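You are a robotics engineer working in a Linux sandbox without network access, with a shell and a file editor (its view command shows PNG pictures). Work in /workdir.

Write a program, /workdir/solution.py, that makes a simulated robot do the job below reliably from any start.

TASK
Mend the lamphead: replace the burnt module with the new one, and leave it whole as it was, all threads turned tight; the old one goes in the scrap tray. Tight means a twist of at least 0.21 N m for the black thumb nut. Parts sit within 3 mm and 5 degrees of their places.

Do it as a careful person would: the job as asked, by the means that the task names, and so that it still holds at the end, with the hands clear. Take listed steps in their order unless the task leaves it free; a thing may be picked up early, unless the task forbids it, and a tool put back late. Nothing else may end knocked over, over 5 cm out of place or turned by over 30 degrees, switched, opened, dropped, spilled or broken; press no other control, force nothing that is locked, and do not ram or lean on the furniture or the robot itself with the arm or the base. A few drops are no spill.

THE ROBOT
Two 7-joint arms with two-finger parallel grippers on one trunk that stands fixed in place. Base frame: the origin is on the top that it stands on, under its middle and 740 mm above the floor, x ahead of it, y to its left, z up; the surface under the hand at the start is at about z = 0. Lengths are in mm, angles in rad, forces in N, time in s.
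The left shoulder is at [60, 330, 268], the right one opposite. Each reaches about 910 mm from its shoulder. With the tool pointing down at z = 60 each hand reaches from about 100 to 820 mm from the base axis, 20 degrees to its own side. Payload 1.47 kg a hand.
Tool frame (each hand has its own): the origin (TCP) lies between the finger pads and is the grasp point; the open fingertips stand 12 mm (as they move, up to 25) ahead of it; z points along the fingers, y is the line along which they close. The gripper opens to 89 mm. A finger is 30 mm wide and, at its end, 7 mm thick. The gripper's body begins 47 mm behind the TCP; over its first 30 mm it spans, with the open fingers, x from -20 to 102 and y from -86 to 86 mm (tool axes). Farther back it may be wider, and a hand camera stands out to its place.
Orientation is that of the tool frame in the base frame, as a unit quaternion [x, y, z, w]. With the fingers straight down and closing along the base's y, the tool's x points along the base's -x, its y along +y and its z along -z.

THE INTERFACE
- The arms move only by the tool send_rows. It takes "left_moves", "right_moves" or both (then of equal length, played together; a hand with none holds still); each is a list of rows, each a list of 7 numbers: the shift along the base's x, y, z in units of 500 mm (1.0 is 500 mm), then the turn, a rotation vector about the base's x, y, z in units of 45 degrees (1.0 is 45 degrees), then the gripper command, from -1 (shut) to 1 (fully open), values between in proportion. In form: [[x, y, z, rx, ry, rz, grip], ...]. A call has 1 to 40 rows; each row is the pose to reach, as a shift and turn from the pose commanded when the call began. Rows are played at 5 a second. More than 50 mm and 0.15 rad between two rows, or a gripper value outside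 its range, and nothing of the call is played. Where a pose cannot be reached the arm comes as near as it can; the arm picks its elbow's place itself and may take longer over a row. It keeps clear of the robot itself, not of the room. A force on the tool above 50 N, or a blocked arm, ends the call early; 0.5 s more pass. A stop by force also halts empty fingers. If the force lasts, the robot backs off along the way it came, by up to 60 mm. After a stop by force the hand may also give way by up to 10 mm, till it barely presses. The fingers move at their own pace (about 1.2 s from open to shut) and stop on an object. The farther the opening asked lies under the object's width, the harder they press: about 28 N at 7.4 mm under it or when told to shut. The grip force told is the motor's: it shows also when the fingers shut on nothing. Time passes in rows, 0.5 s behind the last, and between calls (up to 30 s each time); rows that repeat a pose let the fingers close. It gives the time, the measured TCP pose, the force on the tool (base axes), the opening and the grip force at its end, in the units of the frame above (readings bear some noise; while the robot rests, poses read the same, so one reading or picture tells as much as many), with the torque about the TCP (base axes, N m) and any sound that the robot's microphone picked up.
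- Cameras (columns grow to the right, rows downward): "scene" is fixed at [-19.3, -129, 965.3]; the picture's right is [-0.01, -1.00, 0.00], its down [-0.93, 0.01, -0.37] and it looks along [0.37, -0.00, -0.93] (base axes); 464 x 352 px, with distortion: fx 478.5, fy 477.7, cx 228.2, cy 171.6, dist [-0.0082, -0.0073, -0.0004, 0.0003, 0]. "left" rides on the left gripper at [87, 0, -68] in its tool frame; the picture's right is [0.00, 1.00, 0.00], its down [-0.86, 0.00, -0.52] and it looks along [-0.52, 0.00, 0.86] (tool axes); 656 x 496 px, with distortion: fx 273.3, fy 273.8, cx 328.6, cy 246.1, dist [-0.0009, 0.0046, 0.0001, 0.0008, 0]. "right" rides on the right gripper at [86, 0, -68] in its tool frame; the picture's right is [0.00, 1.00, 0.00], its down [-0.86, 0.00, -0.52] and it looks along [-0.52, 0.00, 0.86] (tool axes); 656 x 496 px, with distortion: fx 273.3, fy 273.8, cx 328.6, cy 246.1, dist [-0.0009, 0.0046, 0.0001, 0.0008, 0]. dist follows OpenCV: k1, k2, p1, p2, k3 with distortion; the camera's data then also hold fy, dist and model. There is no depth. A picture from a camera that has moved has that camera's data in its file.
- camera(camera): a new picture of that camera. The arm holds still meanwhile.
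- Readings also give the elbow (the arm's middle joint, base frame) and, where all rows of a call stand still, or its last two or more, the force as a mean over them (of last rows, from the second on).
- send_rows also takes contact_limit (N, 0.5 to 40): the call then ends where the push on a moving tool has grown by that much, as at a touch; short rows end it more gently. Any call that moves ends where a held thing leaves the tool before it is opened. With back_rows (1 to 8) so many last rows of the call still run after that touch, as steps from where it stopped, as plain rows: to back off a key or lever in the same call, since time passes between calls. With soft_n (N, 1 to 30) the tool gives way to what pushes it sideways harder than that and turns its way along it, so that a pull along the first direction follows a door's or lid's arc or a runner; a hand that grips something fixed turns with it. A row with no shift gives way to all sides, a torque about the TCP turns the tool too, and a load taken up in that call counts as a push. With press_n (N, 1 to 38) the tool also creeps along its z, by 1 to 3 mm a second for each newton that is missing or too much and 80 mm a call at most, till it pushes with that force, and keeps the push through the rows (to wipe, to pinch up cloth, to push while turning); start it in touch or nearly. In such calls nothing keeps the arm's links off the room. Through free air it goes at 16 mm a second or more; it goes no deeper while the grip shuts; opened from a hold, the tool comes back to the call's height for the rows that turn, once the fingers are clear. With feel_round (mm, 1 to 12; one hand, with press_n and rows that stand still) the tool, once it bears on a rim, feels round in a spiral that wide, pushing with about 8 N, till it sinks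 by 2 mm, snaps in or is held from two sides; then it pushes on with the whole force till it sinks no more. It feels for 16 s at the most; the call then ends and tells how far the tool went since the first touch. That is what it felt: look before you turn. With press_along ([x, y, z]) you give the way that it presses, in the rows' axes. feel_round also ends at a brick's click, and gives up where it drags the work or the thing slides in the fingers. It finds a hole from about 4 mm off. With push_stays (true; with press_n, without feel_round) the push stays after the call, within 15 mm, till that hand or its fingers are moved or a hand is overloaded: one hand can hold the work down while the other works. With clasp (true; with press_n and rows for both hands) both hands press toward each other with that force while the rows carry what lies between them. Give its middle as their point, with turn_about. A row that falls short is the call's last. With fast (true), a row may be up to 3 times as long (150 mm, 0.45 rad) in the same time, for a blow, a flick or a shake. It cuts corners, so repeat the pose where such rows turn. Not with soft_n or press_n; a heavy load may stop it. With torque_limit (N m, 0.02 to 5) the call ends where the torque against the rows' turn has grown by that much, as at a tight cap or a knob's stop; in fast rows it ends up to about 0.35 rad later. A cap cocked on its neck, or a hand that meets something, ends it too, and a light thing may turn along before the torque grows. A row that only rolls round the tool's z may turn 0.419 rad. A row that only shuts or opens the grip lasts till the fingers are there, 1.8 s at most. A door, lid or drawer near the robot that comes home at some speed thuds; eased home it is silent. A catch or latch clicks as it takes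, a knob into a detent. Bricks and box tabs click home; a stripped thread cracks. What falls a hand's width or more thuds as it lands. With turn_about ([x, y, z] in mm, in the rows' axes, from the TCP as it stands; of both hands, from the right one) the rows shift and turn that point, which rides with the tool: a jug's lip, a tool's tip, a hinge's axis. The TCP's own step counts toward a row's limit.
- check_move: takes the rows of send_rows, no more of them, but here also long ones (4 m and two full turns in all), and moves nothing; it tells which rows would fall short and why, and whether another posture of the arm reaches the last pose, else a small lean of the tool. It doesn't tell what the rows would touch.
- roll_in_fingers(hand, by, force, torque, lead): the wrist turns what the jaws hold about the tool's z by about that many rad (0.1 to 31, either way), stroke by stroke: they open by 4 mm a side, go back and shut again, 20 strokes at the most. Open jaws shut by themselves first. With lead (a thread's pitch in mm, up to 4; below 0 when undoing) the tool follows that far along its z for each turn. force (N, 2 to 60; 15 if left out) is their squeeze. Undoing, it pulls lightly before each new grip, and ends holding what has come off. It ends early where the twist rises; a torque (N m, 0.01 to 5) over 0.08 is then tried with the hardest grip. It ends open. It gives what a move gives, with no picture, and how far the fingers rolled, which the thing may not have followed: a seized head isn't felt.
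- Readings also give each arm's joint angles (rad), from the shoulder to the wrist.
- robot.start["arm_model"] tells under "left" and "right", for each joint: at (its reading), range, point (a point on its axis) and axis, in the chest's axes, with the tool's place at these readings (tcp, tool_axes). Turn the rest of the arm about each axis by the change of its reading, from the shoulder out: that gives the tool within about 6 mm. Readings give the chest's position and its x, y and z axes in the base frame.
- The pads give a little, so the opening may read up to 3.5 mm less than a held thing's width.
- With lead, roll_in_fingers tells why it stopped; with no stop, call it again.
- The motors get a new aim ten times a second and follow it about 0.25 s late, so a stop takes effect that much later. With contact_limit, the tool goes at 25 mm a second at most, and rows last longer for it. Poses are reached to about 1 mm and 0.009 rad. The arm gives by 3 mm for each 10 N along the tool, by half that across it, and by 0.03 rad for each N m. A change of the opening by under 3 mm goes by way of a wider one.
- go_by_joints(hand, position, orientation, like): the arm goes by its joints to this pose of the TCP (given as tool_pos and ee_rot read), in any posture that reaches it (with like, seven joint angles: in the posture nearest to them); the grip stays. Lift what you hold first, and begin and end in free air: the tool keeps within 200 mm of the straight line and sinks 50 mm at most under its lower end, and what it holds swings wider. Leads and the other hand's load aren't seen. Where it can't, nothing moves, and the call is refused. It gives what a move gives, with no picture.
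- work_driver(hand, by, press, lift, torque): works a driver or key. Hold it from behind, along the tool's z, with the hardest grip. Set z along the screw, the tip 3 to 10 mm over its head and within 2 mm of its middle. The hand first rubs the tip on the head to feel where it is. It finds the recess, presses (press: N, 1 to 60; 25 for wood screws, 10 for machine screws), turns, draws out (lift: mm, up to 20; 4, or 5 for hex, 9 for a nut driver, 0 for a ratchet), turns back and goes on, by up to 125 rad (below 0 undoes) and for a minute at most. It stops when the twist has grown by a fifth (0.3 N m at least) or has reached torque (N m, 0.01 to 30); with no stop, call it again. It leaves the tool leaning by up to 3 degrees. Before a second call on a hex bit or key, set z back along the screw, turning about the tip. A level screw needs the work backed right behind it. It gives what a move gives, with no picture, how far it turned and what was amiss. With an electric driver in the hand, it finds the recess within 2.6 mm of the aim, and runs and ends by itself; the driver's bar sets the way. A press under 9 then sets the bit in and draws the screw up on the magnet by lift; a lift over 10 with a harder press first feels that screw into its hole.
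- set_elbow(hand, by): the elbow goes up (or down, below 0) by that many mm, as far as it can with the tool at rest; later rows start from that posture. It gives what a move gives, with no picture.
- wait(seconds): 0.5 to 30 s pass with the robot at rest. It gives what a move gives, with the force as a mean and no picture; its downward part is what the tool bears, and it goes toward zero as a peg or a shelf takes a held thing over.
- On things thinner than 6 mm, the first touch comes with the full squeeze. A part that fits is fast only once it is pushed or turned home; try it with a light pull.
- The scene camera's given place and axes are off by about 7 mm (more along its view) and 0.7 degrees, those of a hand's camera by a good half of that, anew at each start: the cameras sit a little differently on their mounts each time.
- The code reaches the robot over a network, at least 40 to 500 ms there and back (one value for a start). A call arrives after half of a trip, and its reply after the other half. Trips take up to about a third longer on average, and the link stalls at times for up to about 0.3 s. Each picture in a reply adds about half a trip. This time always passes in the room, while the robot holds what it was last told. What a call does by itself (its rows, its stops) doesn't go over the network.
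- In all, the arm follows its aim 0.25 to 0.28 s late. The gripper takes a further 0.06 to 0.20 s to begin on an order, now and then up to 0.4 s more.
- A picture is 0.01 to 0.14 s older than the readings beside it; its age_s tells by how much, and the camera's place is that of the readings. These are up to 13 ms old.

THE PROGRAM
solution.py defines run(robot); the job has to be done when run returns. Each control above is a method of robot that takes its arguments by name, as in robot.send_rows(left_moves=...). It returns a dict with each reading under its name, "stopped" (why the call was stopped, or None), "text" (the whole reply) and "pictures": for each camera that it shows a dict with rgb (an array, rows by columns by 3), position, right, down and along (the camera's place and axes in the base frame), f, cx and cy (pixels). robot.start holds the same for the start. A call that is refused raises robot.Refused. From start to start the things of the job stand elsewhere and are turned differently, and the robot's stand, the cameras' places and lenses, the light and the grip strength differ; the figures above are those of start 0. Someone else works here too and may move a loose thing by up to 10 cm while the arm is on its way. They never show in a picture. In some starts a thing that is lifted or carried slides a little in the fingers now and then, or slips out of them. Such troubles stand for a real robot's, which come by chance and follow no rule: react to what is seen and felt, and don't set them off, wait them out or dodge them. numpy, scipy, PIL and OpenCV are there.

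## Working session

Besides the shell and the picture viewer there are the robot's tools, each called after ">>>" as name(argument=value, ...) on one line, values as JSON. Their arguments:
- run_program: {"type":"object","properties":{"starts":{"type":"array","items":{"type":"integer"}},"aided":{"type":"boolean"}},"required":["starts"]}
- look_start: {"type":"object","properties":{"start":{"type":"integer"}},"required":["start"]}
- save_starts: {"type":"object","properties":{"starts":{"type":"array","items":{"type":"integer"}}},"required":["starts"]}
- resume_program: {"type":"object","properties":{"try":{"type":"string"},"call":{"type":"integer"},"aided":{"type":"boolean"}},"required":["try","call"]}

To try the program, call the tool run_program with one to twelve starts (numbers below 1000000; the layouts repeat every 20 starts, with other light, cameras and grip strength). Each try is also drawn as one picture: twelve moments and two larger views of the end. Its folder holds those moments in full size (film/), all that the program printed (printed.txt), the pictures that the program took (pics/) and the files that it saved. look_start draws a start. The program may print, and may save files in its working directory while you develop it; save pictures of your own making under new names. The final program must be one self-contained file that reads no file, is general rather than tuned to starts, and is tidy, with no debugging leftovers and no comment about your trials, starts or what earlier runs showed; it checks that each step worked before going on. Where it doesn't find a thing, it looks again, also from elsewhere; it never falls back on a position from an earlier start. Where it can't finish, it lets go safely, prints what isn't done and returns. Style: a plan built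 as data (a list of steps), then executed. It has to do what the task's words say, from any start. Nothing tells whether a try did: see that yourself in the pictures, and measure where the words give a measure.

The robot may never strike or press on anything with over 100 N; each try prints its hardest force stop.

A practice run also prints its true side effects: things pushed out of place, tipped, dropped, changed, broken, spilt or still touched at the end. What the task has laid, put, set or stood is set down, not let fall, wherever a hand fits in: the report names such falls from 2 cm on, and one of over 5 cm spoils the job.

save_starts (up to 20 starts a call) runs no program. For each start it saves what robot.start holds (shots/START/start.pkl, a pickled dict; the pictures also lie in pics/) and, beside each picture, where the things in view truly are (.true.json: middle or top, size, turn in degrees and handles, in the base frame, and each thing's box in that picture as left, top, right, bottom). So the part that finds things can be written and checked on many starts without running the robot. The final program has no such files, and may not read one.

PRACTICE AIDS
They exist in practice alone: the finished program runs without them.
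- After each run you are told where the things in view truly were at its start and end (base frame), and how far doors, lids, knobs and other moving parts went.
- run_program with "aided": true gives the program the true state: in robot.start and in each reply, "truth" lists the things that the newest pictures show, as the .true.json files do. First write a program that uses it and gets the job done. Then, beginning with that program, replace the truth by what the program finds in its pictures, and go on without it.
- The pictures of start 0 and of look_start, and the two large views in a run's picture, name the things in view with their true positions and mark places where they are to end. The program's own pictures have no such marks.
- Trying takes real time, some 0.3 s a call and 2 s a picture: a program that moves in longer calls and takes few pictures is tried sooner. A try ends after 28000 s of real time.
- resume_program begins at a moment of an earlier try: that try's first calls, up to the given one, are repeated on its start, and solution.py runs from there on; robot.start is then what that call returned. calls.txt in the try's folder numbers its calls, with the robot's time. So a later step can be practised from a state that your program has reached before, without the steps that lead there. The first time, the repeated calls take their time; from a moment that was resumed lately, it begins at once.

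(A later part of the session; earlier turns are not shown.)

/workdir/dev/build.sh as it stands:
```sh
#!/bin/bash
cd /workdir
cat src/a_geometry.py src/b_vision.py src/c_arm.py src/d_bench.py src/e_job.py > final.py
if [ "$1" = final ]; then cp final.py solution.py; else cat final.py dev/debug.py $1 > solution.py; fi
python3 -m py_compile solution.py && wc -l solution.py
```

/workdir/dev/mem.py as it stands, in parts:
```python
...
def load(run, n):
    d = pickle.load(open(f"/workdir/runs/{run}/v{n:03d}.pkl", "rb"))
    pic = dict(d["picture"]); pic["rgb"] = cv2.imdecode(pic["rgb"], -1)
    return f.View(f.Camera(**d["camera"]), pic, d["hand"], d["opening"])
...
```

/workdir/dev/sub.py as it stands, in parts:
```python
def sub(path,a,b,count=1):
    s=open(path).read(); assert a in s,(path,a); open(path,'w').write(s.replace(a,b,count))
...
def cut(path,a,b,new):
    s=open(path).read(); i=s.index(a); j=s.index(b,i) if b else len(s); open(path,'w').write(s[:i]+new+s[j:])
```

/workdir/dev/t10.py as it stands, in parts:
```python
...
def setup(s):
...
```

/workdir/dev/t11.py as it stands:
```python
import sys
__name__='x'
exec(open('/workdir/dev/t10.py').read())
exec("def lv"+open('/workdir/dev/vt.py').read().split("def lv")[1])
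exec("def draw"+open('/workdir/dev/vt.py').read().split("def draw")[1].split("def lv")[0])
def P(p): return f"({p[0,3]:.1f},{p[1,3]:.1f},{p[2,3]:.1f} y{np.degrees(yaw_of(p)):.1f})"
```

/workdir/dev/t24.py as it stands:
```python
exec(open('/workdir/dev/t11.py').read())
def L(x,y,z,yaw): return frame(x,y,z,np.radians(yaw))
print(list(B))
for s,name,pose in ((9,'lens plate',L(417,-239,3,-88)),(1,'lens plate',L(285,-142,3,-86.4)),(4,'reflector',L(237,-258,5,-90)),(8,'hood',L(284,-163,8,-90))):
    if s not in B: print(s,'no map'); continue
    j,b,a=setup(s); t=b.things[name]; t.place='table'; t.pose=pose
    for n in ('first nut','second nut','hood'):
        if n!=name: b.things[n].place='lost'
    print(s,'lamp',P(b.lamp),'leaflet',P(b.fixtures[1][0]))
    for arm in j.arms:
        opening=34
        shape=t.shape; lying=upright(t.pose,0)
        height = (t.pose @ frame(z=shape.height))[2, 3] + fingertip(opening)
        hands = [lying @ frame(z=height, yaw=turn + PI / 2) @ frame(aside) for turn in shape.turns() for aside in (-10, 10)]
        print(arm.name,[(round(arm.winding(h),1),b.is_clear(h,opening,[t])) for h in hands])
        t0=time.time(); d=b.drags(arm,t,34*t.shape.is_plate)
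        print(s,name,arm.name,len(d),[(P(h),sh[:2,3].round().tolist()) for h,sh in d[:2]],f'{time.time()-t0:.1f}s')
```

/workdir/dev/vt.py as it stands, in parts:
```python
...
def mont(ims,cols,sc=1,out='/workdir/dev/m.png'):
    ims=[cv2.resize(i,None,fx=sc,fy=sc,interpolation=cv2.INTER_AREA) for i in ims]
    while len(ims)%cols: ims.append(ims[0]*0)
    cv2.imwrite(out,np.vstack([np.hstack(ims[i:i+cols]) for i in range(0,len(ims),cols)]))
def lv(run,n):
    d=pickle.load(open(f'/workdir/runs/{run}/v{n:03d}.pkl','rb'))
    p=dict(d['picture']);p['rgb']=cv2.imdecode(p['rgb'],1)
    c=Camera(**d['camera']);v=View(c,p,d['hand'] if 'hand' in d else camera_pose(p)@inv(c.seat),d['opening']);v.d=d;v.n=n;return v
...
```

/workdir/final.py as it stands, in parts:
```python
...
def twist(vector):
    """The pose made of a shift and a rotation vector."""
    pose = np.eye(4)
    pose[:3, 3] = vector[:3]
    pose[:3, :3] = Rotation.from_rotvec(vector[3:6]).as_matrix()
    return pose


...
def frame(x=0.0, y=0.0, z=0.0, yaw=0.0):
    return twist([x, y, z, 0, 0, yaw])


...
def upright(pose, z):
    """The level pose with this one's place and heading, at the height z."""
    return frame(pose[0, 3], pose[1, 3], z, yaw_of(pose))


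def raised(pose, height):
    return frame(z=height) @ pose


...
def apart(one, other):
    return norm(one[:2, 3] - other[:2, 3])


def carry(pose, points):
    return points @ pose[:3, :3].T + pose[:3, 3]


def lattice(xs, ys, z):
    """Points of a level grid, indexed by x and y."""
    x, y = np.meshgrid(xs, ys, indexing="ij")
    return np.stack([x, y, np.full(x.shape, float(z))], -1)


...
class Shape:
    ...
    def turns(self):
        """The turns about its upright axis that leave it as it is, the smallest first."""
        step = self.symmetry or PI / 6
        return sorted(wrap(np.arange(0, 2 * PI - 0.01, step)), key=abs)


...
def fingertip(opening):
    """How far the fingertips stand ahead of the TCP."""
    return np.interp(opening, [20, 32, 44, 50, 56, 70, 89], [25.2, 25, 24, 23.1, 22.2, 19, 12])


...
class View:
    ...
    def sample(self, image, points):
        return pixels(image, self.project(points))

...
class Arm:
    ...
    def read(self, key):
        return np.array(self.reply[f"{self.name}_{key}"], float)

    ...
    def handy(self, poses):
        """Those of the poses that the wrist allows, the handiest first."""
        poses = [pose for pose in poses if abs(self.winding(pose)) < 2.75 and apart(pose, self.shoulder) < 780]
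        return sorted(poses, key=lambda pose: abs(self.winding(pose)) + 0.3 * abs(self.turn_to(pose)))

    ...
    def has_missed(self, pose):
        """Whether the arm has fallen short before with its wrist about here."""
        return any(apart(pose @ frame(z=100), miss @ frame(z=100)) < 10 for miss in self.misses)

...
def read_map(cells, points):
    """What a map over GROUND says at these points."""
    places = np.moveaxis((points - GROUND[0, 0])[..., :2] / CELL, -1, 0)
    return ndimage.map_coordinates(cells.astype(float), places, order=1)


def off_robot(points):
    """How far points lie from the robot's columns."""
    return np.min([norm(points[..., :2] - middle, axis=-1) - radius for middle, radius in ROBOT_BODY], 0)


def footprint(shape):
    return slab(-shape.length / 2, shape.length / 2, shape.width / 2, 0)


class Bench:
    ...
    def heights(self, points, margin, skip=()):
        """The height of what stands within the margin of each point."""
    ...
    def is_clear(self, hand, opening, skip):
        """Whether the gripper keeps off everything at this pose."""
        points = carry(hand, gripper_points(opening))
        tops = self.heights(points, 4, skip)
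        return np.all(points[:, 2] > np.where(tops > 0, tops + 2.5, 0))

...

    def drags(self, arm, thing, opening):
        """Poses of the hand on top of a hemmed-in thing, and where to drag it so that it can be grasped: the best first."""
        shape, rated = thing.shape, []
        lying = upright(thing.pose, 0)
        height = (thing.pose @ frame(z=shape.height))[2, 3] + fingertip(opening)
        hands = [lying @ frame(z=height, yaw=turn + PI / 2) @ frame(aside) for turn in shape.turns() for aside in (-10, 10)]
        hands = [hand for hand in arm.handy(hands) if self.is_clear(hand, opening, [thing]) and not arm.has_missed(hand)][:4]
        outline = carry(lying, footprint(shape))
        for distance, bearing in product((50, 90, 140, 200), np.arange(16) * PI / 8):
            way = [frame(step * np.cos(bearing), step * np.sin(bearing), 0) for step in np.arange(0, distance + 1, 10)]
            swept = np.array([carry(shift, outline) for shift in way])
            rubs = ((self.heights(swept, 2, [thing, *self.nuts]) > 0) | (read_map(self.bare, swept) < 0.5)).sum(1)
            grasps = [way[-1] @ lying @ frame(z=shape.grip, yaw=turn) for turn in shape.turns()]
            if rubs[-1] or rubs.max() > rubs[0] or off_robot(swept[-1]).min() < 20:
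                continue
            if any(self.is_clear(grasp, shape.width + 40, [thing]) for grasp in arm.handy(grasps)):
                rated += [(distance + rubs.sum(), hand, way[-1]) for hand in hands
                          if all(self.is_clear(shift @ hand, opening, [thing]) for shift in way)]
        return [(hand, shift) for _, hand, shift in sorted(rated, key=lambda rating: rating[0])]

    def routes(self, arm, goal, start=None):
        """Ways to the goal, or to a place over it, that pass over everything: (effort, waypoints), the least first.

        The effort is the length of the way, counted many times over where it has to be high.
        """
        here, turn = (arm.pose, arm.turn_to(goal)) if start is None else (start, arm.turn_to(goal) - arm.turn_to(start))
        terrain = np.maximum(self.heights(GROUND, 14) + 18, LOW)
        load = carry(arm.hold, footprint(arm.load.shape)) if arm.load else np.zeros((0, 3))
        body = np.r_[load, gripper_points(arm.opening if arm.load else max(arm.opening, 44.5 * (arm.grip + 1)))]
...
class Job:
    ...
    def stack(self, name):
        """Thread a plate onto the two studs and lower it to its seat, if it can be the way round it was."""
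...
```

```bash
cd /workdir; for f in runs/*/printed.txt; do if grep -q -i "slip" $f && ! grep -q "DROP" $f; then echo "== $f"; grep -i -E "slip|slid|Done|done" $f | cut -c1-170 | head -5; grep -h -A1 "slip at" $(dirname $f)/log.txt 2>/dev/null | cut -c1-150 | grep lost; fi; done
```

```text
== runs/014_start2/printed.txt
[529] take the hood off: the hood slipped out of the fingers
Not done: take the hood off; take the lens plate off; take the reflector off; tell which module is burnt; put the burnt module in the scrap tray; set the new module in; p
== runs/016_start16/printed.txt
[549] take the hood off: the hood slipped out of the fingers
Not done: put the burnt module in the scrap tray; set the new module in; put the reflector back; put the lens plate back; put the hood back; screw the first nut on; screw
[549]    lost hood (160.5,125.9,81.6 y-113.5 l-0.2,-0.6)
== runs/016_start2/printed.txt
[532] take the hood off: the hood slipped out of the fingers
[552] take the lens plate off: the lens plate slipped out of the fingers
Not done: put the lens plate back; put the hood back; screw the first nut on; screw the second nut on; check that the first nut is tight; check that the second nut is tig
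[532]    lost hood (317.6,235.1,92.7 y-44.0 l-0.3,0.3)
[552]    lost lens plate (297.1,213.7,119.4 y-67.2 l-0.5,-0.4)
== runs/016_start4/printed.txt
[556] take the hood off: the hood slipped out of the fingers
[801] put the lens plate back: the lens plate slipped out of the fingers
[1137] screw the second nut on: the second nut has slid in the fingers
Done: the lamphead is mended, both nuts are tight and the burnt module is in the scrap tray.
[556]    lost hood (181.1,-20.0,36.4 y-119.8 l-0.1,0.2)
[801]    lost lens plate (305.9,-314.8,119.3 y-133.0 l-0.2,-0.1)
== runs/017_start16/printed.txt
[851] put the hood back: the hood slipped out of the fingers
Done: the lamphead is mended, both nuts are tight and the burnt module is in the scrap tray.
[851]    lost hood (249.6,0.7,119.6 y-89.9 l0.1,-0.2)
== runs/017_start4/printed.txt
[760] set the new module in: the new module slipped out of the fingers
Not done: set the new module in; put the reflector back; put the lens plate back; put the hood back; screw the first nut on; screw the second nut on; check that the first
[760]    lost new module (299.4,-241.6,75.9 y0.1 l0.0,-0.0)
== runs/018_start1/printed.txt
[979] put the hood back: the hood slipped out of the fingers
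Done: the lamphead is mended, both nuts are tight and the burnt module is in the scrap tray.
[979]    lost hood (243.7,-547.5,35.9 y160.2 l0.2,-0.1)
== runs/018_start10/printed.txt
[852] put the lens plate back: the lens plate slipped out of the fingers
Done: the lamphead is mended, both nuts are tight and the burnt module is in the scrap tray.
[852]    lost lens plate (419.0,-329.8,36.5 y-100.8 l0.1,-0.4)
== runs/022_start23/printed.txt
[859] put the hood back: the hood slipped out of the fingers
Done: the lamphead is mended, both nuts are tight and the burnt module is in the scrap tray.
[859]    lost hood (291.6,258.0,102.9 y-89.7 l0.4,0.1)
== runs/026_start102/printed.txt
put the reflector back: the reflector slipped out of the fingers
put the lens plate back: the lens plate slipped out of the fingers
Done: the lamphead is mended, both nuts are tight and the burnt module is in the scrap tray.
== runs/026_start40/printed.txt
set the new module in: the new module slipped out of the fingers
Done: the lamphead is mended, both nuts are tight and the burnt module is in the scrap tray.
== runs/027_start46/printed.txt
[900] screw the first nut on: the first nut slipped out of the fingers
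[994] screw the first nut on: the first nut has slid in the fingers
Not done: screw the first nut on; screw the second nut on; check that the first nut is tight; check that the second nut is tight; look the lamphead over; move the hands c
[900]    lost first nut (372.8,-340.1,36.5 y153.6 l-0.2,0.1)
== runs/027_start48/printed.txt
[641] take the lens plate off: the lens plate slipped out of the fingers
Not done: take the lens plate off; take the reflector off; tell which module is burnt; put the burnt module in the scrap tray; set the new module in; put the reflector ba
[641]    lost lens plate (200.1,-150.1,112.2 y-89.8 l0.1,0.1)
```

```bash
cd /workdir; for f in runs/*/log.txt; do r=$(grep -o -E "^\[[0-9]+\]|(lamp hood|lens plate|reflector block)\[[^]]*\]y[-0-9.]*t(1[0-9][0-9]|[5-9][0-9])" $f | awk '/^\[/{t=$0;next}{n=$1; if(!(n in s)){s[n]=1; f[n]=t" "$0}; l[n]=$0} END{for(k in f) print "   ",f[k]," ... ",l[k]}'); if [ -n "$r" ]; then echo $f; echo "$r"; grep -E "DROP|lost" $f | cut -c1-110 | head -8; fi; done
```

```text
runs/016_start2/log.txt
    [559] lens plate[358.0, 221.0, 32.0]y-65.0t173  ...  lens plate[323.0, 193.0, 13.0]y-53.0t170
[532]    lost hood (317.6,235.1,92.7 y-44.0 l-0.3,0.3)
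[552]    lost lens plate (297.1,213.7,119.4 y-67.2 l-0.5,-0.4)
runs/016_start4/log.txt
    [810] lens plate[349.0, -372.0, 7.0]y-157.0t180  ...  lens plate[300.0, -199.0, 72.0]y-90.0t180
[556]    lost hood (181.1,-20.0,36.4 y-119.8 l-0.1,0.2)
[801]    lost lens plate (305.9,-314.8,119.3 y-133.0 l-0.2,-0.1)
runs/017_start16/log.txt
    [860] lamp hood[367.0, 5.0, 6.0]y-76.0t180  ...  lamp hood[249.0, 1.0, 84.0]y-90.0t180
[851]    lost hood (249.6,0.7,119.6 y-89.9 l0.1,-0.2)
runs/030_start1/log.txt
    [868] reflector block[298.0, -197.0, 6.0]y-86.0t180  ...  reflector block[298.0, -197.0, 6.0]y-86.0t180
[633] ##### DROP hood (200.2,-50.1,105.3 y-90.2 l0.0,0.2)
[637]    lost hood (200.2,-50.2,105.0 y-90.2 l0.0,0.0)
[706] ##### DROP lens plate (199.5,-49.7,98.6 y-90.0 l0.0,-0.0)
[710]    lost lens plate (199.5,-49.7,98.4 y-90.0 l0.0,-0.0)
[742] ##### DROP lens plate (203.5,-83.3,120.7 y-105.9 l-0.2,0.1)
[746]    lost lens plate (203.5,-83.2,120.6 y-105.9 l-0.2,0.1)
[858] ##### DROP reflector (227.8,-157.1,133.5 y-107.2 l-0.1,-0.3)
[861]    lost reflector (227.5,-157.0,133.0 y-107.2 l-0.2,-0.4)
runs/030_start10/log.txt
    [677] lamp hood[395.0, -133.0, 13.0]y-114.0t176  ...  lamp hood[341.0, -461.0, 42.0]y-30.0t179
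[629] ##### DROP hood (250.1,-99.5,105.0 y-90.1 l-0.0,-0.0)
[633]    lost hood (250.1,-99.6,104.7 y-90.1 l-0.0,-0.0)
[665] ##### DROP hood (289.5,-147.2,127.8 y-91.1 l0.1,-0.1)
[669]    lost hood (289.5,-147.0,127.6 y-91.1 l0.1,-0.1)
[760] ##### DROP lens plate (290.8,-185.3,132.8 y-90.4 l-0.2,-0.2)
[764]    lost lens plate (291.1,-185.3,132.4 y-90.4 l0.1,-0.1)
    if nut.place == "lost" or not self.sight(nut, view, 110):
runs/030_start13/log.txt
    [787] reflector block[391.0, -158.0, 11.0]y-100.0t172  ...  reflector block[300.0, -149.0, 64.0]y-90.0t180
[666] ##### DROP lens plate (300.7,-150.2,96.2 y-90.0 l0.0,0.0)
[670]    lost lens plate (300.5,-150.2,95.9 y-90.0 l0.0,0.0)
[730] ##### DROP reflector (299.7,-149.9,112.9 y-90.0 l0.1,-0.1)
[734]    lost reflector (299.7,-149.9,112.7 y-90.0 l0.1,-0.1)
[776] ##### DROP reflector (313.6,-160.7,121.1 y-90.4 l0.0,0.2)
[780]    lost reflector (313.3,-160.7,120.9 y-90.4 l0.0,0.2)
[1012] ##### DROP hood (354.9,-189.0,122.8 y-91.3 l0.3,0.0)
[1016]    lost hood (355.0,-189.0,122.7 y-91.3 l0.3,0.0)
runs/030_start3/log.txt
    [638] lamp hood[385.0, 189.0, 6.0]y-30.0t180  ...  lamp hood[389.0, 199.0, 6.0]y-30.0t180
[623] ##### DROP hood (336.2,167.3,130.0 y-89.6 l-0.0,0.0)
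[627]    lost hood (336.2,167.0,129.9 y-89.6 l-0.0,0.0)
[703] ##### DROP reflector (300.4,50.4,99.5 y-90.0 l0.0,0.0)
[707]    lost reflector (300.5,50.5,99.4 y-90.0 l0.0,0.0)
[743] ##### DROP reflector (322.7,105.1,131.4 y-88.9 l-0.2,0.0)
[747]    lost reflector (322.9,104.8,130.9 y-88.9 l0.1,-0.2)
runs/033_start1/log.txt
    [708] lens plate[284.0, -142.0, 7.0]y-87.0t175  ...  lens plate[284.0, -142.0, 7.0]y-87.0t175
[658] ##### DROP lens plate (199.7,-49.9,107.1 y-90.4 l-0.0,-0.0)
[662]    lost lens plate (200.5,-50.5,106.9 y-90.4 l-0.0,-0.0)
[698] ##### DROP lens plate (231.4,-144.2,130.4 y-90.3 l-0.1,-0.4)
[701]    lost lens plate (231.6,-143.8,130.7 y-90.2 l-0.1,-0.4)
runs/033_start10/log.txt
    [1035] reflector block[392.0, -145.0, 12.0]y-123.0t175  ...  reflector block[251.0, -100.0, 64.0]y-90.0t180
    [683] lens plate[263.0, -99.0, 95.0]y-90.0t90  ...  lens plate[263.0, -99.0, 95.0]y-90.0t90
[661] ##### DROP lens plate (252.4,-99.0,112.1 y-90.2 l0.0,0.0)
[665]    lost lens plate (259.7,-97.7,114.3 y-90.3 l1.5,0.5)
[982] ##### DROP reflector (250.0,-100.7,98.0 y-90.4 l0.0,-0.2)
[986]    lost reflector (249.9,-100.6,97.8 y-90.3 l-0.1,-0.1)
[1023] ##### DROP reflector (291.3,-140.8,121.2 y-91.5 l0.1,-0.2)
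[1027]    lost reflector (291.3,-140.9,121.5 y-91.5 l0.1,-0.2)
[1231] ##### DROP lens plate (372.2,-132.7,35.9 y-91.4 l0.0,0.0)
[1235]    lost lens plate (372.3,-132.5,35.7 y-91.4 l0.0,0.0)
runs/033_start16/log.txt
    [698] reflector block[385.0, -78.0, 16.0]y-93.0t174  ...  reflector block[250.0, 1.0, 64.0]y-90.0t180
[686] ##### DROP reflector (282.5,-65.3,130.6 y-107.5 l0.0,-0.2)
[690]    lost reflector (282.6,-65.1,130.5 y-107.5 l-0.1,0.2)
runs/033_start3/log.txt
    [717] lens plate[385.0, 155.0, 18.0]y-71.0t170  ...  lens plate[301.0, 50.0, 72.0]y-90.0t180
    [616] lamp hood[416.0, 50.0, 31.0]y-89.0t168  ...  lamp hood[301.0, 50.0, 85.0]y-90.0t180
[604] ##### DROP hood (318.9,68.9,122.7 y-90.2 l-0.1,0.1)
[607]    lost hood (319.7,68.3,122.6 y-90.2 l-0.1,0.1)
[702] ##### DROP lens plate (338.4,155.2,128.5 y-85.8 l-0.0,0.0)
[705]    lost lens plate (338.4,155.0,128.4 y-85.8 l-0.0,0.0)
runs/033_start4/log.txt
    [807] reflector block[237.0, -258.0, 11.0]y-91.0t169  ...  reflector block[237.0, -258.0, 11.0]y-91.0t169
[640] ##### DROP hood (369.3,-287.8,105.8 y-90.0 l0.2,-0.2)
[645]    lost hood (369.1,-287.5,105.8 y-90.0 l-0.0,0.0)
[744] ##### DROP reflector (301.0,-199.6,112.4 y-90.3 l0.2,-0.0)
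[749]    lost reflector (300.9,-199.6,112.1 y-90.3 l0.2,-0.0)
[794] ##### DROP reflector (286.7,-274.1,130.7 y-122.1 l-0.0,0.1)
[798]    lost reflector (287.0,-273.8,130.6 y-122.3 l-0.0,0.1)
runs/033_start8/log.txt
    [708] reflector block[353.0, -166.0, 17.0]y-42.0t180  ...  reflector block[481.0, -600.0, 6.0]y-60.0t180
    [619] lamp hood[357.0, -192.0, 6.0]y-120.0t180  ...  lamp hood[284.0, -163.0, 14.0]y-93.0t175
[608] ##### DROP hood (240.3,-199.0,132.6 y-91.5 l0.0,-0.2)
[612]    lost hood (240.3,-198.8,132.3 y-91.6 l0.0,-0.2)
[698] ##### DROP reflector (242.8,-178.2,121.0 y-89.4 l-0.2,-0.3)
[701]    lost reflector (242.6,-178.1,120.8 y-89.4 l-0.2,-0.3)
[849] ##### DROP reflector (253.2,-184.5,76.3 y-89.2 l-0.2,-0.1)
[852]    lost reflector (253.4,-184.3,76.3 y-89.2 l-0.2,-0.1)
[1146] ##### DROP hood (283.5,-160.3,97.1 y-90.7 l-0.2,-0.1)
[1150]    lost hood (283.6,-160.3,96.9 y-90.7 l-0.2,-0.1)
runs/033_start9/log.txt
    [699] lens plate[417.0, -239.0, 7.0]y-88.0t180  ...  lens plate[417.0, -239.0, 7.0]y-88.0t180
[686] ##### DROP lens plate (315.3,-230.5,121.7 y-91.8 l-0.0,0.2)
[691]    lost lens plate (315.1,-230.4,121.6 y-91.8 l-0.0,0.2)
```

```bash
cd /workdir; cat > dev/t25.py <<'E'
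exec(open('/workdir/dev/t11.py').read())
import re,os
rows=[]
for f in sorted(glob.glob('/workdir/runs/03[0-3]*/log.txt')):
    run=f.split('/')[-2]
    for l in open(f):
        m=re.match(r'\[(\d+)\] measure \. (hood|lens plate|reflector) \[view(\d+) view(\d+) view(\d+)\].* -> True \(([-\d.]+),([-\d.]+),([-\d.]+) y([-\d.]+) l([-\d.]+),([-\d.]+)\)',l)
        if m:
            n=int(m[3]); d=pickle.load(open(f'/workdir/runs/{run}/v{n:03d}.pkl','rb'))
            nm={'hood':'lamp hood','reflector':'reflector block'}.get(m[2],m[2])
            T=[t for k in range(3) for t in pickle.load(open(f'/workdir/runs/{run}/v{n+k:03d}.pkl','rb'))['truth'] or [] if t['name']==nm]
            rows.append((run,m[2],n,[float(m[i]) for i in range(6,12)],T[0] if T else None))
            print(run,m[2],n,rows[-1][3],T and (T[0]['centre'],T[0]['tilt']))
print(T[0])
pickle.dump(rows,open('/workdir/dev/flips.pkl','wb'))
E
python3 dev/t25.py
```

```text
030_start1 lens plate 26 [89.4, -82.3, 0.0, -108.3, 0.0, 0.0] ([89.0, -83.0, 7.0], 0)
030_start1 reflector 37 [297.8, -196.6, 0.0, -86.3, 0.0, 0.0] ([298.0, -197.0, 6.0], 180)
030_start10 hood 23 [394.9, -133.4, 7.7, -114.3, -1.6, -4.0] ([395.0, -133.0, 13.0], 176)
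030_start10 lens plate 30 [396.7, -169.0, 4.5, -66.2, -15.3, -0.4] []
030_start13 reflector 27 [391.6, -158.1, 4.6, -100.0, 7.9, 1.4] ([391.0, -158.0, 11.0], 172)
030_start13 hood 51 [383.2, -189.3, 4.7, -79.3, -5.3, 1.0] ([384.0, -189.0, 10.0], 5)
030_start16 hood 23 [328.0, -2.0, 0.0, -89.2, 0.0, 0.0] ([328.0, -2.0, 6.0], 0)
030_start16 reflector 53 [350.8, 10.4, 11.1, 119.1, -0.7, -0.5] ([351.0, 10.0, 17.0], 0)
030_start16 lens plate 71 [309.0, -95.4, 9.6, -109.9, -0.1, 0.6] ([309.0, -95.0, 18.0], 0)
030_start3 hood 23 [384.8, 188.7, 0.0, -29.9, 0.0, 0.0] ([385.0, 189.0, 6.0], 180)
030_start3 reflector 29 [461.1, 134.5, 13.2, -83.8, -0.3, -1.7] ([462.0, 134.0, 18.0], 2)
030_start8 hood 23 [290.3, -253.0, 1.0, -103.1, 3.0, -0.1] ([290.0, -253.0, 6.0], 0)
033_start1 lens plate 26 [284.9, -142.0, 3.2, -86.4, 7.3, 0.0] ([284.0, -142.0, 7.0], 175)
033_start10 lens plate 49 [326.9, -95.4, 0.0, -91.7, 0.0, 0.0] ([327.0, -96.0, 7.0], 0)
033_start10 reflector 53 [391.3, -145.2, 4.2, -122.7, -5.2, -2.1] ([392.0, -145.0, 12.0], 175)
033_start10 lens plate 67 [372.6, -76.6, 0.0, -91.4, 0.0, 0.0] ([373.0, -77.0, 7.0], 0)
033_start10 lens plate 73 [368.9, -129.8, 4.7, -97.8, 6.5, -2.5] ([368.0, -129.0, 13.0], 6)
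033_start16 reflector 27 [384.8, -77.4, 10.0, -92.8, -0.5, 6.5] ([385.0, -78.0, 16.0], 174)
033_start3 hood 24 [415.8, 51.4, 25.6, -88.6, -2.0, 12.0] ([416.0, 50.0, 31.0], 168)
033_start3 lens plate 31 [385.4, 154.3, 14.8, -71.4, 0.4, -9.6] ([385.0, 155.0, 18.0], 170)
033_start4 hood 23 [393.7, -286.8, 0.0, -89.6, 0.0, 0.0] ([394.0, -287.0, 6.0], 0)
033_start4 reflector 29 [237.9, -258.7, 3.5, -91.0, 12.3, -0.1] ([237.0, -258.0, 11.0], 169)
033_start8 hood 23 [357.5, -191.8, 0.0, -120.0, 0.0, 0.0] ([357.0, -192.0, 6.0], 180)
033_start8 reflector 29 [353.6, -166.1, 11.3, -41.9, 1.1, 0.9] ([353.0, -166.0, 17.0], 180)
033_start8 reflector 45 [301.7, -181.7, 10.8, -77.7, 1.6, -0.0] ([301.0, -182.0, 18.0], 0)
033_start8 hood 85 [284.2, -162.0, 8.2, -92.9, 3.7, 3.8] ([284.0, -163.0, 14.0], 175)
033_start9 lens plate 25 [416.8, -238.7, 3.0, -88.4, 0.0, 0.5] ([417.0, -239.0, 7.0], 180)
{'name': 'lens plate', 'centre': [417.0, -239.0, 7.0], 'size': [184.0, 50.0, 14.0], 'yaw': -88.0, 'tilt': 180, 'foot_top_z': [0.0, 14.0]}
```

```bash
cd /workdir; cat > dev/t26.py <<'E'
exec(open('/workdir/dev/t11.py').read())
def ortho(v,pose,z,sc=0.45):
    pts=carry(pose,lattice(np.arange(-110,110,sc),np.arange(-42,42,sc),z))
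    return np.stack([v.sample(v.rgb[...,c].astype(np.float32),pts) for c in (2,1,0)],-1).transpose(1,0,2).astype(np.uint8)
def PP(r): return frame(*r[:3],np.radians(r[3]))@twist([0,0,0,np.radians(r[4]),np.radians(r[5]),0])
rows=pickle.load(open('/workdir/dev/flips.pkl','rb'))
if len(sys.argv)>1:
  ims=[]
  for i in map(int,sys.argv[1:]):
    run,name,n,r,T=rows[i]
    for k in range(3):
        im=np.ascontiguousarray(ortho(lv(run,n+k),PP(r),{'hood':11,'reflector':12}.get(name,9)))
        cv2.putText(im,f"{i} {name} t{T and T['tilt']}",(3,14),0,0.5,(0,255,0),1); ims.append(im)
  mont(ims,3)
E
python3 dev/t26.py 6 9 7 1 13 26 19
```

```text
(no output)
```

View /workdir/dev/m.png

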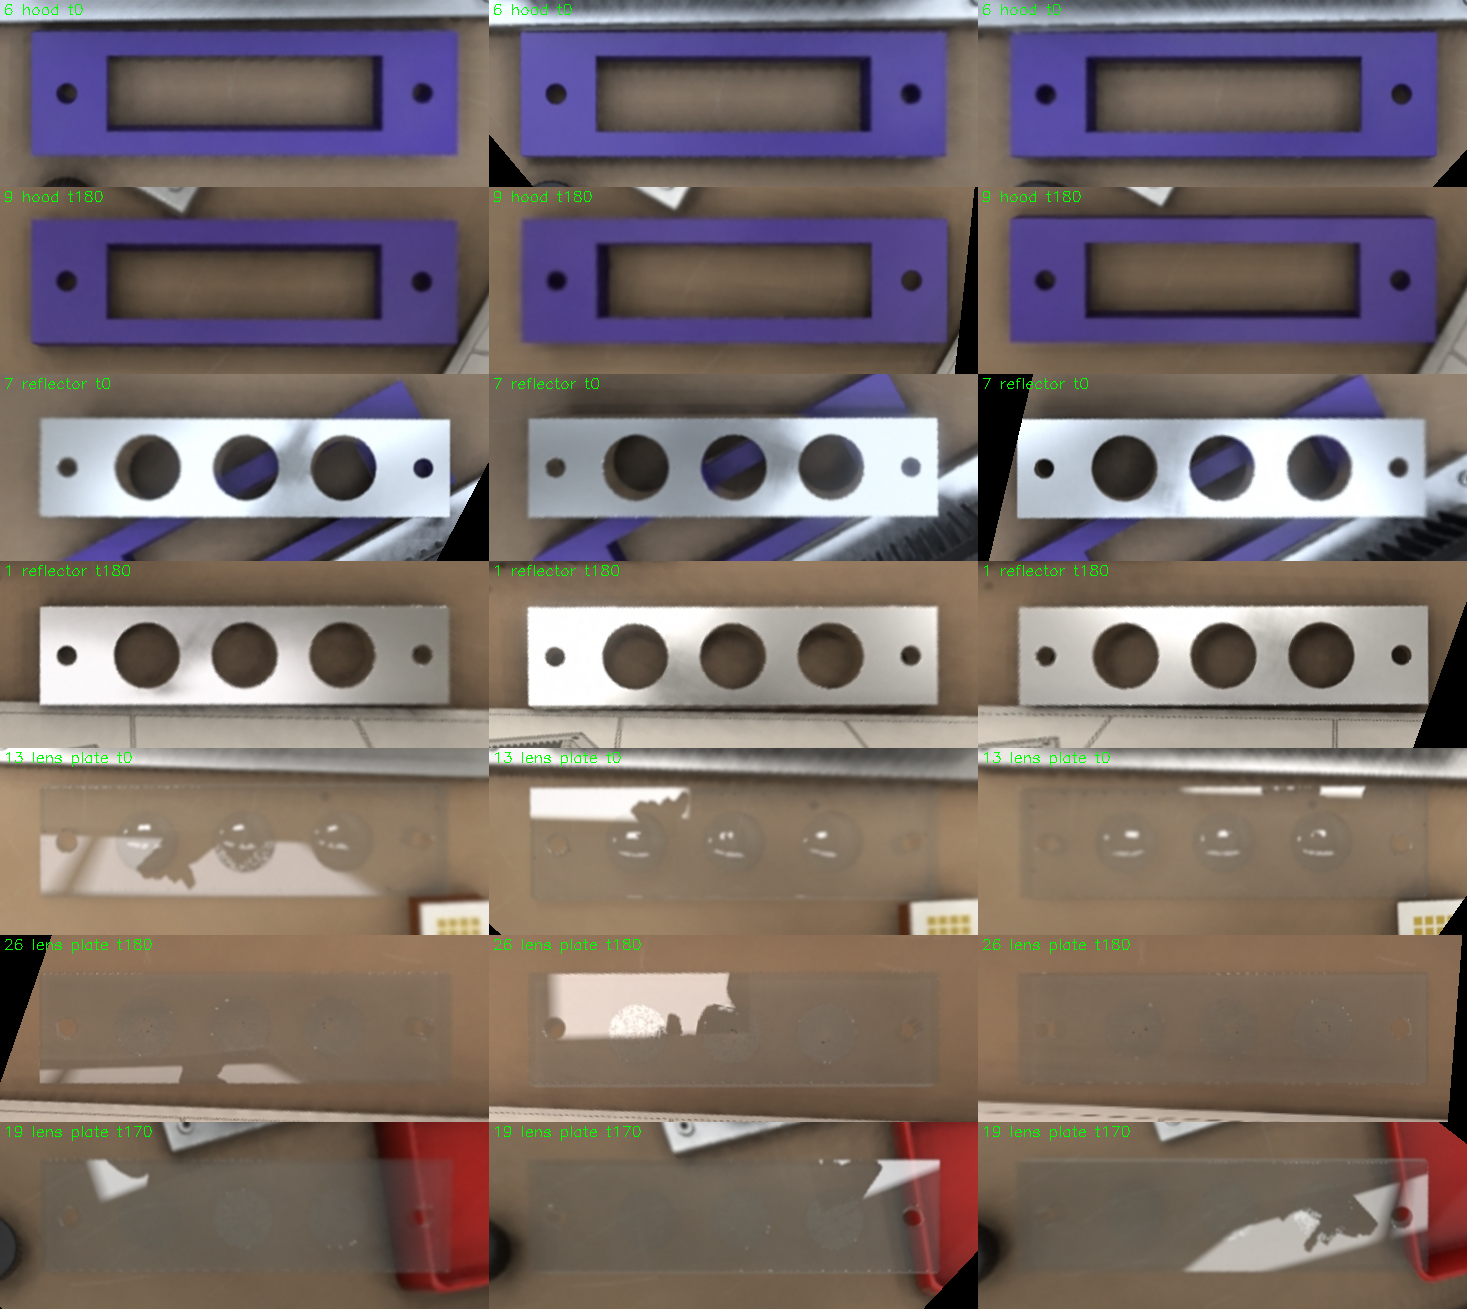

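```bash
cd /workdir; cat dev/sub.py; cat > dev/e1.py <<'E'
exec(open('/workdir/dev/sub.py').read())
cut(D,'    def drags(self','    def routes(','''    def drags(self, arm, thing, opening):
        """Poses of the hand on top of a hemmed-in thing, and where to drag it so that it can be grasped: the best first."""
        shape, rated = thing.shape, []
        lying, outline = upright(thing.pose, 0), carry(thing.pose, footprint(shape))
        places = product((0, 45, -45, 72, -72), (-10, 10)) if shape.is_plate else [(0, 0)]
        tops = [thing.pose @ frame(*place, shape.height, turn + PI / 2) for place in places for turn in shape.turns()]
        hands = arm.handy([upright(top, top[2, 3] + fingertip(opening)) for top in tops])
        hands = [hand for hand in hands if self.is_clear(hand, opening, [thing]) and not arm.has_missed(hand)]
        for distance, bearing in product((30, 60, 100, 150, 200), np.arange(24) * PI / 12):
            way = [frame(step * np.cos(bearing), step * np.sin(bearing)) for step in np.arange(0, distance + 1, 10)]
            swept = np.array([carry(shift, outline) for shift in way])
            rubs = ((self.heights(swept, 2, [thing]) > swept[..., 2] + 4) | (read_map(self.bare, swept) < 0.5)).sum(1)
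            if rubs[-1] or rubs.max() > rubs[0] or off_robot(swept).min() < min(10, off_robot(outline).min()):
                continue
            grasps = [way[-1] @ lying @ frame(along, 0, shape.grip, turn) for along in (0, 35 * shape.is_plate) for turn in shape.turns()]
            if any(self.is_clear(grasp, shape.width + 36, [thing]) for grasp in grasps):
                rated += [(distance + rubs.sum() + apart(hand, lying) / 2, hand, way[-1]) for hand in hands
                          if all(in_the_open(shift @ hand) and self.is_clear(shift @ hand, opening, [thing]) for shift in way[1:])]
        return [(hand, shift) for _, hand, shift in sorted(rated, key=lambda rating: rating[0])]

''')
sub(D,'''def footprint(shape):''','''def in_the_open(hand):
    """Whether a low hand keeps far enough from the robot's columns to be moved freely."""
    return off_robot(hand[:3, 3]) > 115


def footprint(shape):''')
E
python3 dev/e1.py; dev/build.sh; python3 dev/t24.py | grep -v True_ | grep -v False_
```

```text
def sub(path,a,b,count=1):
    s=open(path).read(); assert a in s,(path,a); open(path,'w').write(s.replace(a,b,count))
G,V,A,B,J,D=['/workdir/'+p for p in ('src/a_geometry.py','src/b_vision.py','src/c_arm.py','src/d_bench.py','src/e_job.py','dev/debug.py')]
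def cut(path,a,b,new):
    s=open(path).read(); i=s.index(a); j=s.index(b,i) if b else len(s); open(path,'w').write(s[:i]+new+s[j:])
1759 solution.py
[0, 1, 2, 3, 4, 5, 6, 7, 8, 9, 13, 14]
9 lamp (300.0,-200.0,0.0 y-90.0) leaflet (557.8,-308.2,0.0 y-86.0)
9 lens plate left 0 [] 0.1s
9 lens plate right 0 [] 0.1s
1 lamp (200.0,-50.0,0.0 y-90.0) leaflet (407.9,-136.6,0.0 y-88.0)
1 lens plate left 0 [] 0.1s
1 lens plate right 0 [] 0.1s
4 lamp (300.0,-200.0,0.0 y-90.0) leaflet (584.2,-282.0,0.0 y-106.0)
4 reflector left 6 [('(227.0,-258.0,41.8 y0.0)', [-34.0, -83.0]), ('(247.0,-258.0,41.8 y0.0)', [-34.0, -83.0])] 0.1s
4 reflector right 4 [('(227.0,-258.0,41.8 y0.0)', [-34.0, -83.0]), ('(227.0,-258.0,41.8 y0.0)', [-64.0, -64.0])] 0.1s
8 lamp (200.0,-150.0,0.0 y-90.0) leaflet (528.0,-90.0,0.0 y-90.0)
8 hood left 0 [] 0.1s
8 hood right 0 [] 0.1sTraceback (most recent call last):
  File "/workdir/dev/e1.py", line 2, in <module>
    cut(D,'    def drags(self','    def routes(','''    def drags(self, arm, thing, opening):
    ~~~^^^^^^^^^^^^^^^^^^^^^^^^^^^^^^^^^^^^^^^^^^^^^^^^^^^^^^^^^^^^^^^^^^^^^^^^^^^^^^^^^^^^^^
            """Poses of the hand on top of a hemmed-in thing, and where to drag it so that it can be grasped: the best first."""
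            ^^^^^^^^^^^^^^^^^^^^^^^^^^^^^^^^^^^^^^^^^^^^^^^^^^^^^^^^^^^^^^^^^^^^^^^^^^^^^^^^^^^^^^^^^^^^^^^^^^^^^^^^^^^^^^^^^^^^
    ...<17 lines>...
    
    
    ''')
    ^^^^
  File "<string>", line 5, in cut
ValueError: substring not found
```

```bash
cd /workdir; sed -i 's/^cut(D,/cut(B,/; s/^sub(D,/sub(B,/' dev/e1.py; python3 dev/e1.py; dev/build.sh; python3 dev/t24.py | grep -v True_ | grep -v False_
cat > dev/t27.py <<'E'
exec(open('/workdir/dev/t11.py').read())
from collections import Counter
rng=np.random.default_rng(0); C=Counter(); bad=[]
leans = (0,0.25, -0.25, 0.45, -0.45)
for s in B:
    j,b,a=setup(s)
    for n in ('first nut','second nut','hood'): b.things[n].place='lost'
    t=b.things['lens plate']; t.place='table'; k=0
    while k<12:
        t.pose=b.lamp@frame(rng.uniform(-90,90),rng.choice([-1,1])*rng.uniform(55,140),0,rng.normal(0,0.3))
        pts=carry(t.pose,footprint(t.shape))
        if b.heights(pts,0,[t]).max()>12.5 or off_robot(pts).min()<0: continue
        if b.heights(pts,0,[t]).max()>0: t.pose=raised(t.pose,8)
        k+=1
        shifts = [(along, up) for up in (0, 3.5) for along in (0, 35, -35, 65, -65)]
        ok=any(in_the_open(g) for arm in j.arms for g in j.grasps(arm,t,leans,shifts))
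        t0=time.time()
        r='grasp' if ok else 'drag' if any(b.drags(arm,t,34) for arm in j.arms) else 'none'
        C[r]+=1
        if r=='none': print(s,P(t.pose),'lamp',P(b.lamp),'leaflet',P(b.fixtures[1][0]),f'{time.time()-t0:.1f}')
print(C)
E
python3 dev/t27.py
```

```text
1764 solution.py
[0, 1, 2, 3, 4, 5, 6, 7, 8, 9, 13, 14]
9 lamp (300.0,-200.0,0.0 y-90.0) leaflet (557.8,-308.2,0.0 y-86.0)
9 lens plate left 11 [('(428.6,-283.6,36.8 y2.0)', [-16.0, -58.0]), ('(409.5,-311.3,36.8 y2.0)', [-16.0, -58.0])] 0.3s
9 lens plate right 1 [('(404.5,-167.4,36.8 y2.0)', [-16.0, -58.0])] 0.2s
1 lamp (200.0,-50.0,0.0 y-90.0) leaflet (407.9,-136.6,0.0 y-88.0)
1 lens plate left 0 [] 0.1s
1 lens plate right 0 [] 0.1s
4 lamp (300.0,-200.0,0.0 y-90.0) leaflet (584.2,-282.0,0.0 y-106.0)
4 reflector left 19 [('(247.0,-213.0,41.8 y0.0)', [-16.0, -58.0]), ('(247.0,-186.0,41.8 y-180.0)', [-30.0, -52.0])] 0.6s
4 reflector right 12 [('(247.0,-213.0,41.8 y0.0)', [-16.0, -58.0]), ('(247.0,-186.0,41.8 y-180.0)', [-30.0, -52.0])] 0.5s
8 lamp (200.0,-150.0,0.0 y-90.0) leaflet (528.0,-90.0,0.0 y-90.0)
8 hood left 227 [('(294.0,-163.0,43.8 y-180.0)', [60.0, 0.0]), ('(274.0,-163.0,43.8 y-180.0)', [60.0, 0.0])] 2.1s
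8 hood right 227 [('(294.0,-163.0,43.8 y-180.0)', [60.0, 0.0]), ('(274.0,-163.0,43.8 y-180.0)', [60.0, 0.0])] 2.1s
1 (124.7,-109.9,0.0 y-90.1) lamp (200.0,-50.0,0.0 y-90.0) leaflet (407.9,-136.6,0.0 y-88.0) 0.3
1 (132.4,-132.3,8.0 y-72.3) lamp (200.0,-50.0,0.0 y-90.0) leaflet (407.9,-136.6,0.0 y-88.0) 0.3
1 (104.2,-120.2,8.0 y-114.1) lamp (200.0,-50.0,0.0 y-90.0) leaflet (407.9,-136.6,0.0 y-88.0) 0.3
1 (134.4,-119.9,8.0 y-88.0) lamp (200.0,-50.0,0.0 y-90.0) leaflet (407.9,-136.6,0.0 y-88.0) 0.3
1 (97.9,-65.5,0.0 y-107.7) lamp (200.0,-50.0,0.0 y-90.0) leaflet (407.9,-136.6,0.0 y-88.0) 0.2
1 (138.3,-25.7,8.0 y-95.0) lamp (200.0,-50.0,0.0 y-90.0) leaflet (407.9,-136.6,0.0 y-88.0) 0.3
1 (270.5,-16.9,0.0 y-89.2) lamp (200.0,-50.0,0.0 y-90.0) leaflet (407.9,-136.6,0.0 y-88.0) 0.2
1 (270.9,-17.5,8.0 y-79.9) lamp (200.0,-50.0,0.0 y-90.0) leaflet (407.9,-136.6,0.0 y-88.0) 0.2
1 (103.7,-138.9,0.0 y-86.5) lamp (200.0,-50.0,0.0 y-90.0) leaflet (407.9,-136.6,0.0 y-88.0) 0.2
1 (282.4,-102.0,8.0 y-87.2) lamp (200.0,-50.0,0.0 y-90.0) leaflet (407.9,-136.6,0.0 y-88.0) 0.3
1 (263.0,-98.2,8.0 y-88.0) lamp (200.0,-50.0,0.0 y-90.0) leaflet (407.9,-136.6,0.0 y-88.0) 0.3
2 (149.8,41.3,0.0 y-80.4) lamp (250.0,100.0,0.0 y-90.0) leaflet (577.8,48.2,0.0 y-94.0) 0.3
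2 (144.9,23.7,0.0 y-93.3) lamp (250.0,100.0,0.0 y-90.0) leaflet (577.8,48.2,0.0 y-94.0) 0.4
4 (173.3,-287.4,0.0 y-66.7) lamp (300.0,-200.0,0.0 y-90.0) leaflet (584.2,-282.0,0.0 y-106.0) 0.3
5 (101.5,-137.8,0.0 y-77.3) lamp (200.0,-150.0,0.0 y-90.0) leaflet (487.5,-229.8,0.0 y-84.0) 0.2
5 (96.7,-110.6,0.0 y-93.5) lamp (200.0,-150.0,0.0 y-90.0) leaflet (487.5,-229.8,0.0 y-84.0) 0.3
5 (88.9,-179.5,0.0 y-66.4) lamp (200.0,-150.0,0.0 y-90.0) leaflet (487.5,-229.8,0.0 y-84.0) 0.2
5 (103.8,-195.9,8.0 y-67.1) lamp (200.0,-150.0,0.0 y-90.0) leaflet (487.5,-229.8,0.0 y-84.0) 0.2
7 (124.3,-28.6,8.0 y-99.0) lamp (200.0,-50.0,0.0 y-90.0) leaflet (505.1,-96.3,0.0 y-76.0) 0.3
7 (124.1,-19.7,8.0 y-102.9) lamp (200.0,-50.0,0.0 y-90.0) leaflet (505.1,-96.3,0.0 y-76.0) 0.3
7 (121.7,-77.0,0.0 y-90.8) lamp (200.0,-50.0,0.0 y-90.0) leaflet (505.1,-96.3,0.0 y-76.0) 0.3
7 (94.2,-61.1,0.0 y-108.5) lamp (200.0,-50.0,0.0 y-90.0) leaflet (505.1,-96.3,0.0 y-76.0) 0.2
7 (112.3,-8.8,0.0 y-81.7) lamp (200.0,-50.0,0.0 y-90.0) leaflet (505.1,-96.3,0.0 y-76.0) 0.2
8 (82.6,-118.7,0.0 y-119.6) lamp (200.0,-150.0,0.0 y-90.0) leaflet (528.0,-90.0,0.0 y-90.0) 0.2
8 (75.8,-112.2,0.0 y-114.9) lamp (200.0,-150.0,0.0 y-90.0) leaflet (528.0,-90.0,0.0 y-90.0) 0.3
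8 (93.1,-166.6,0.0 y-86.5) lamp (200.0,-150.0,0.0 y-90.0) leaflet (528.0,-90.0,0.0 y-90.0) 0.3
8 (124.6,-62.1,0.0 y-95.2) lamp (200.0,-150.0,0.0 y-90.0) leaflet (528.0,-90.0,0.0 y-90.0) 0.3
8 (62.0,-137.6,0.0 y-130.6) lamp (200.0,-150.0,0.0 y-90.0) leaflet (528.0,-90.0,0.0 y-90.0) 0.2
8 (89.1,-75.0,0.0 y-110.9) lamp (200.0,-150.0,0.0 y-90.0) leaflet (528.0,-90.0,0.0 y-90.0) 0.3
Counter({'grasp': 88, 'none': 29, 'drag': 27})
```

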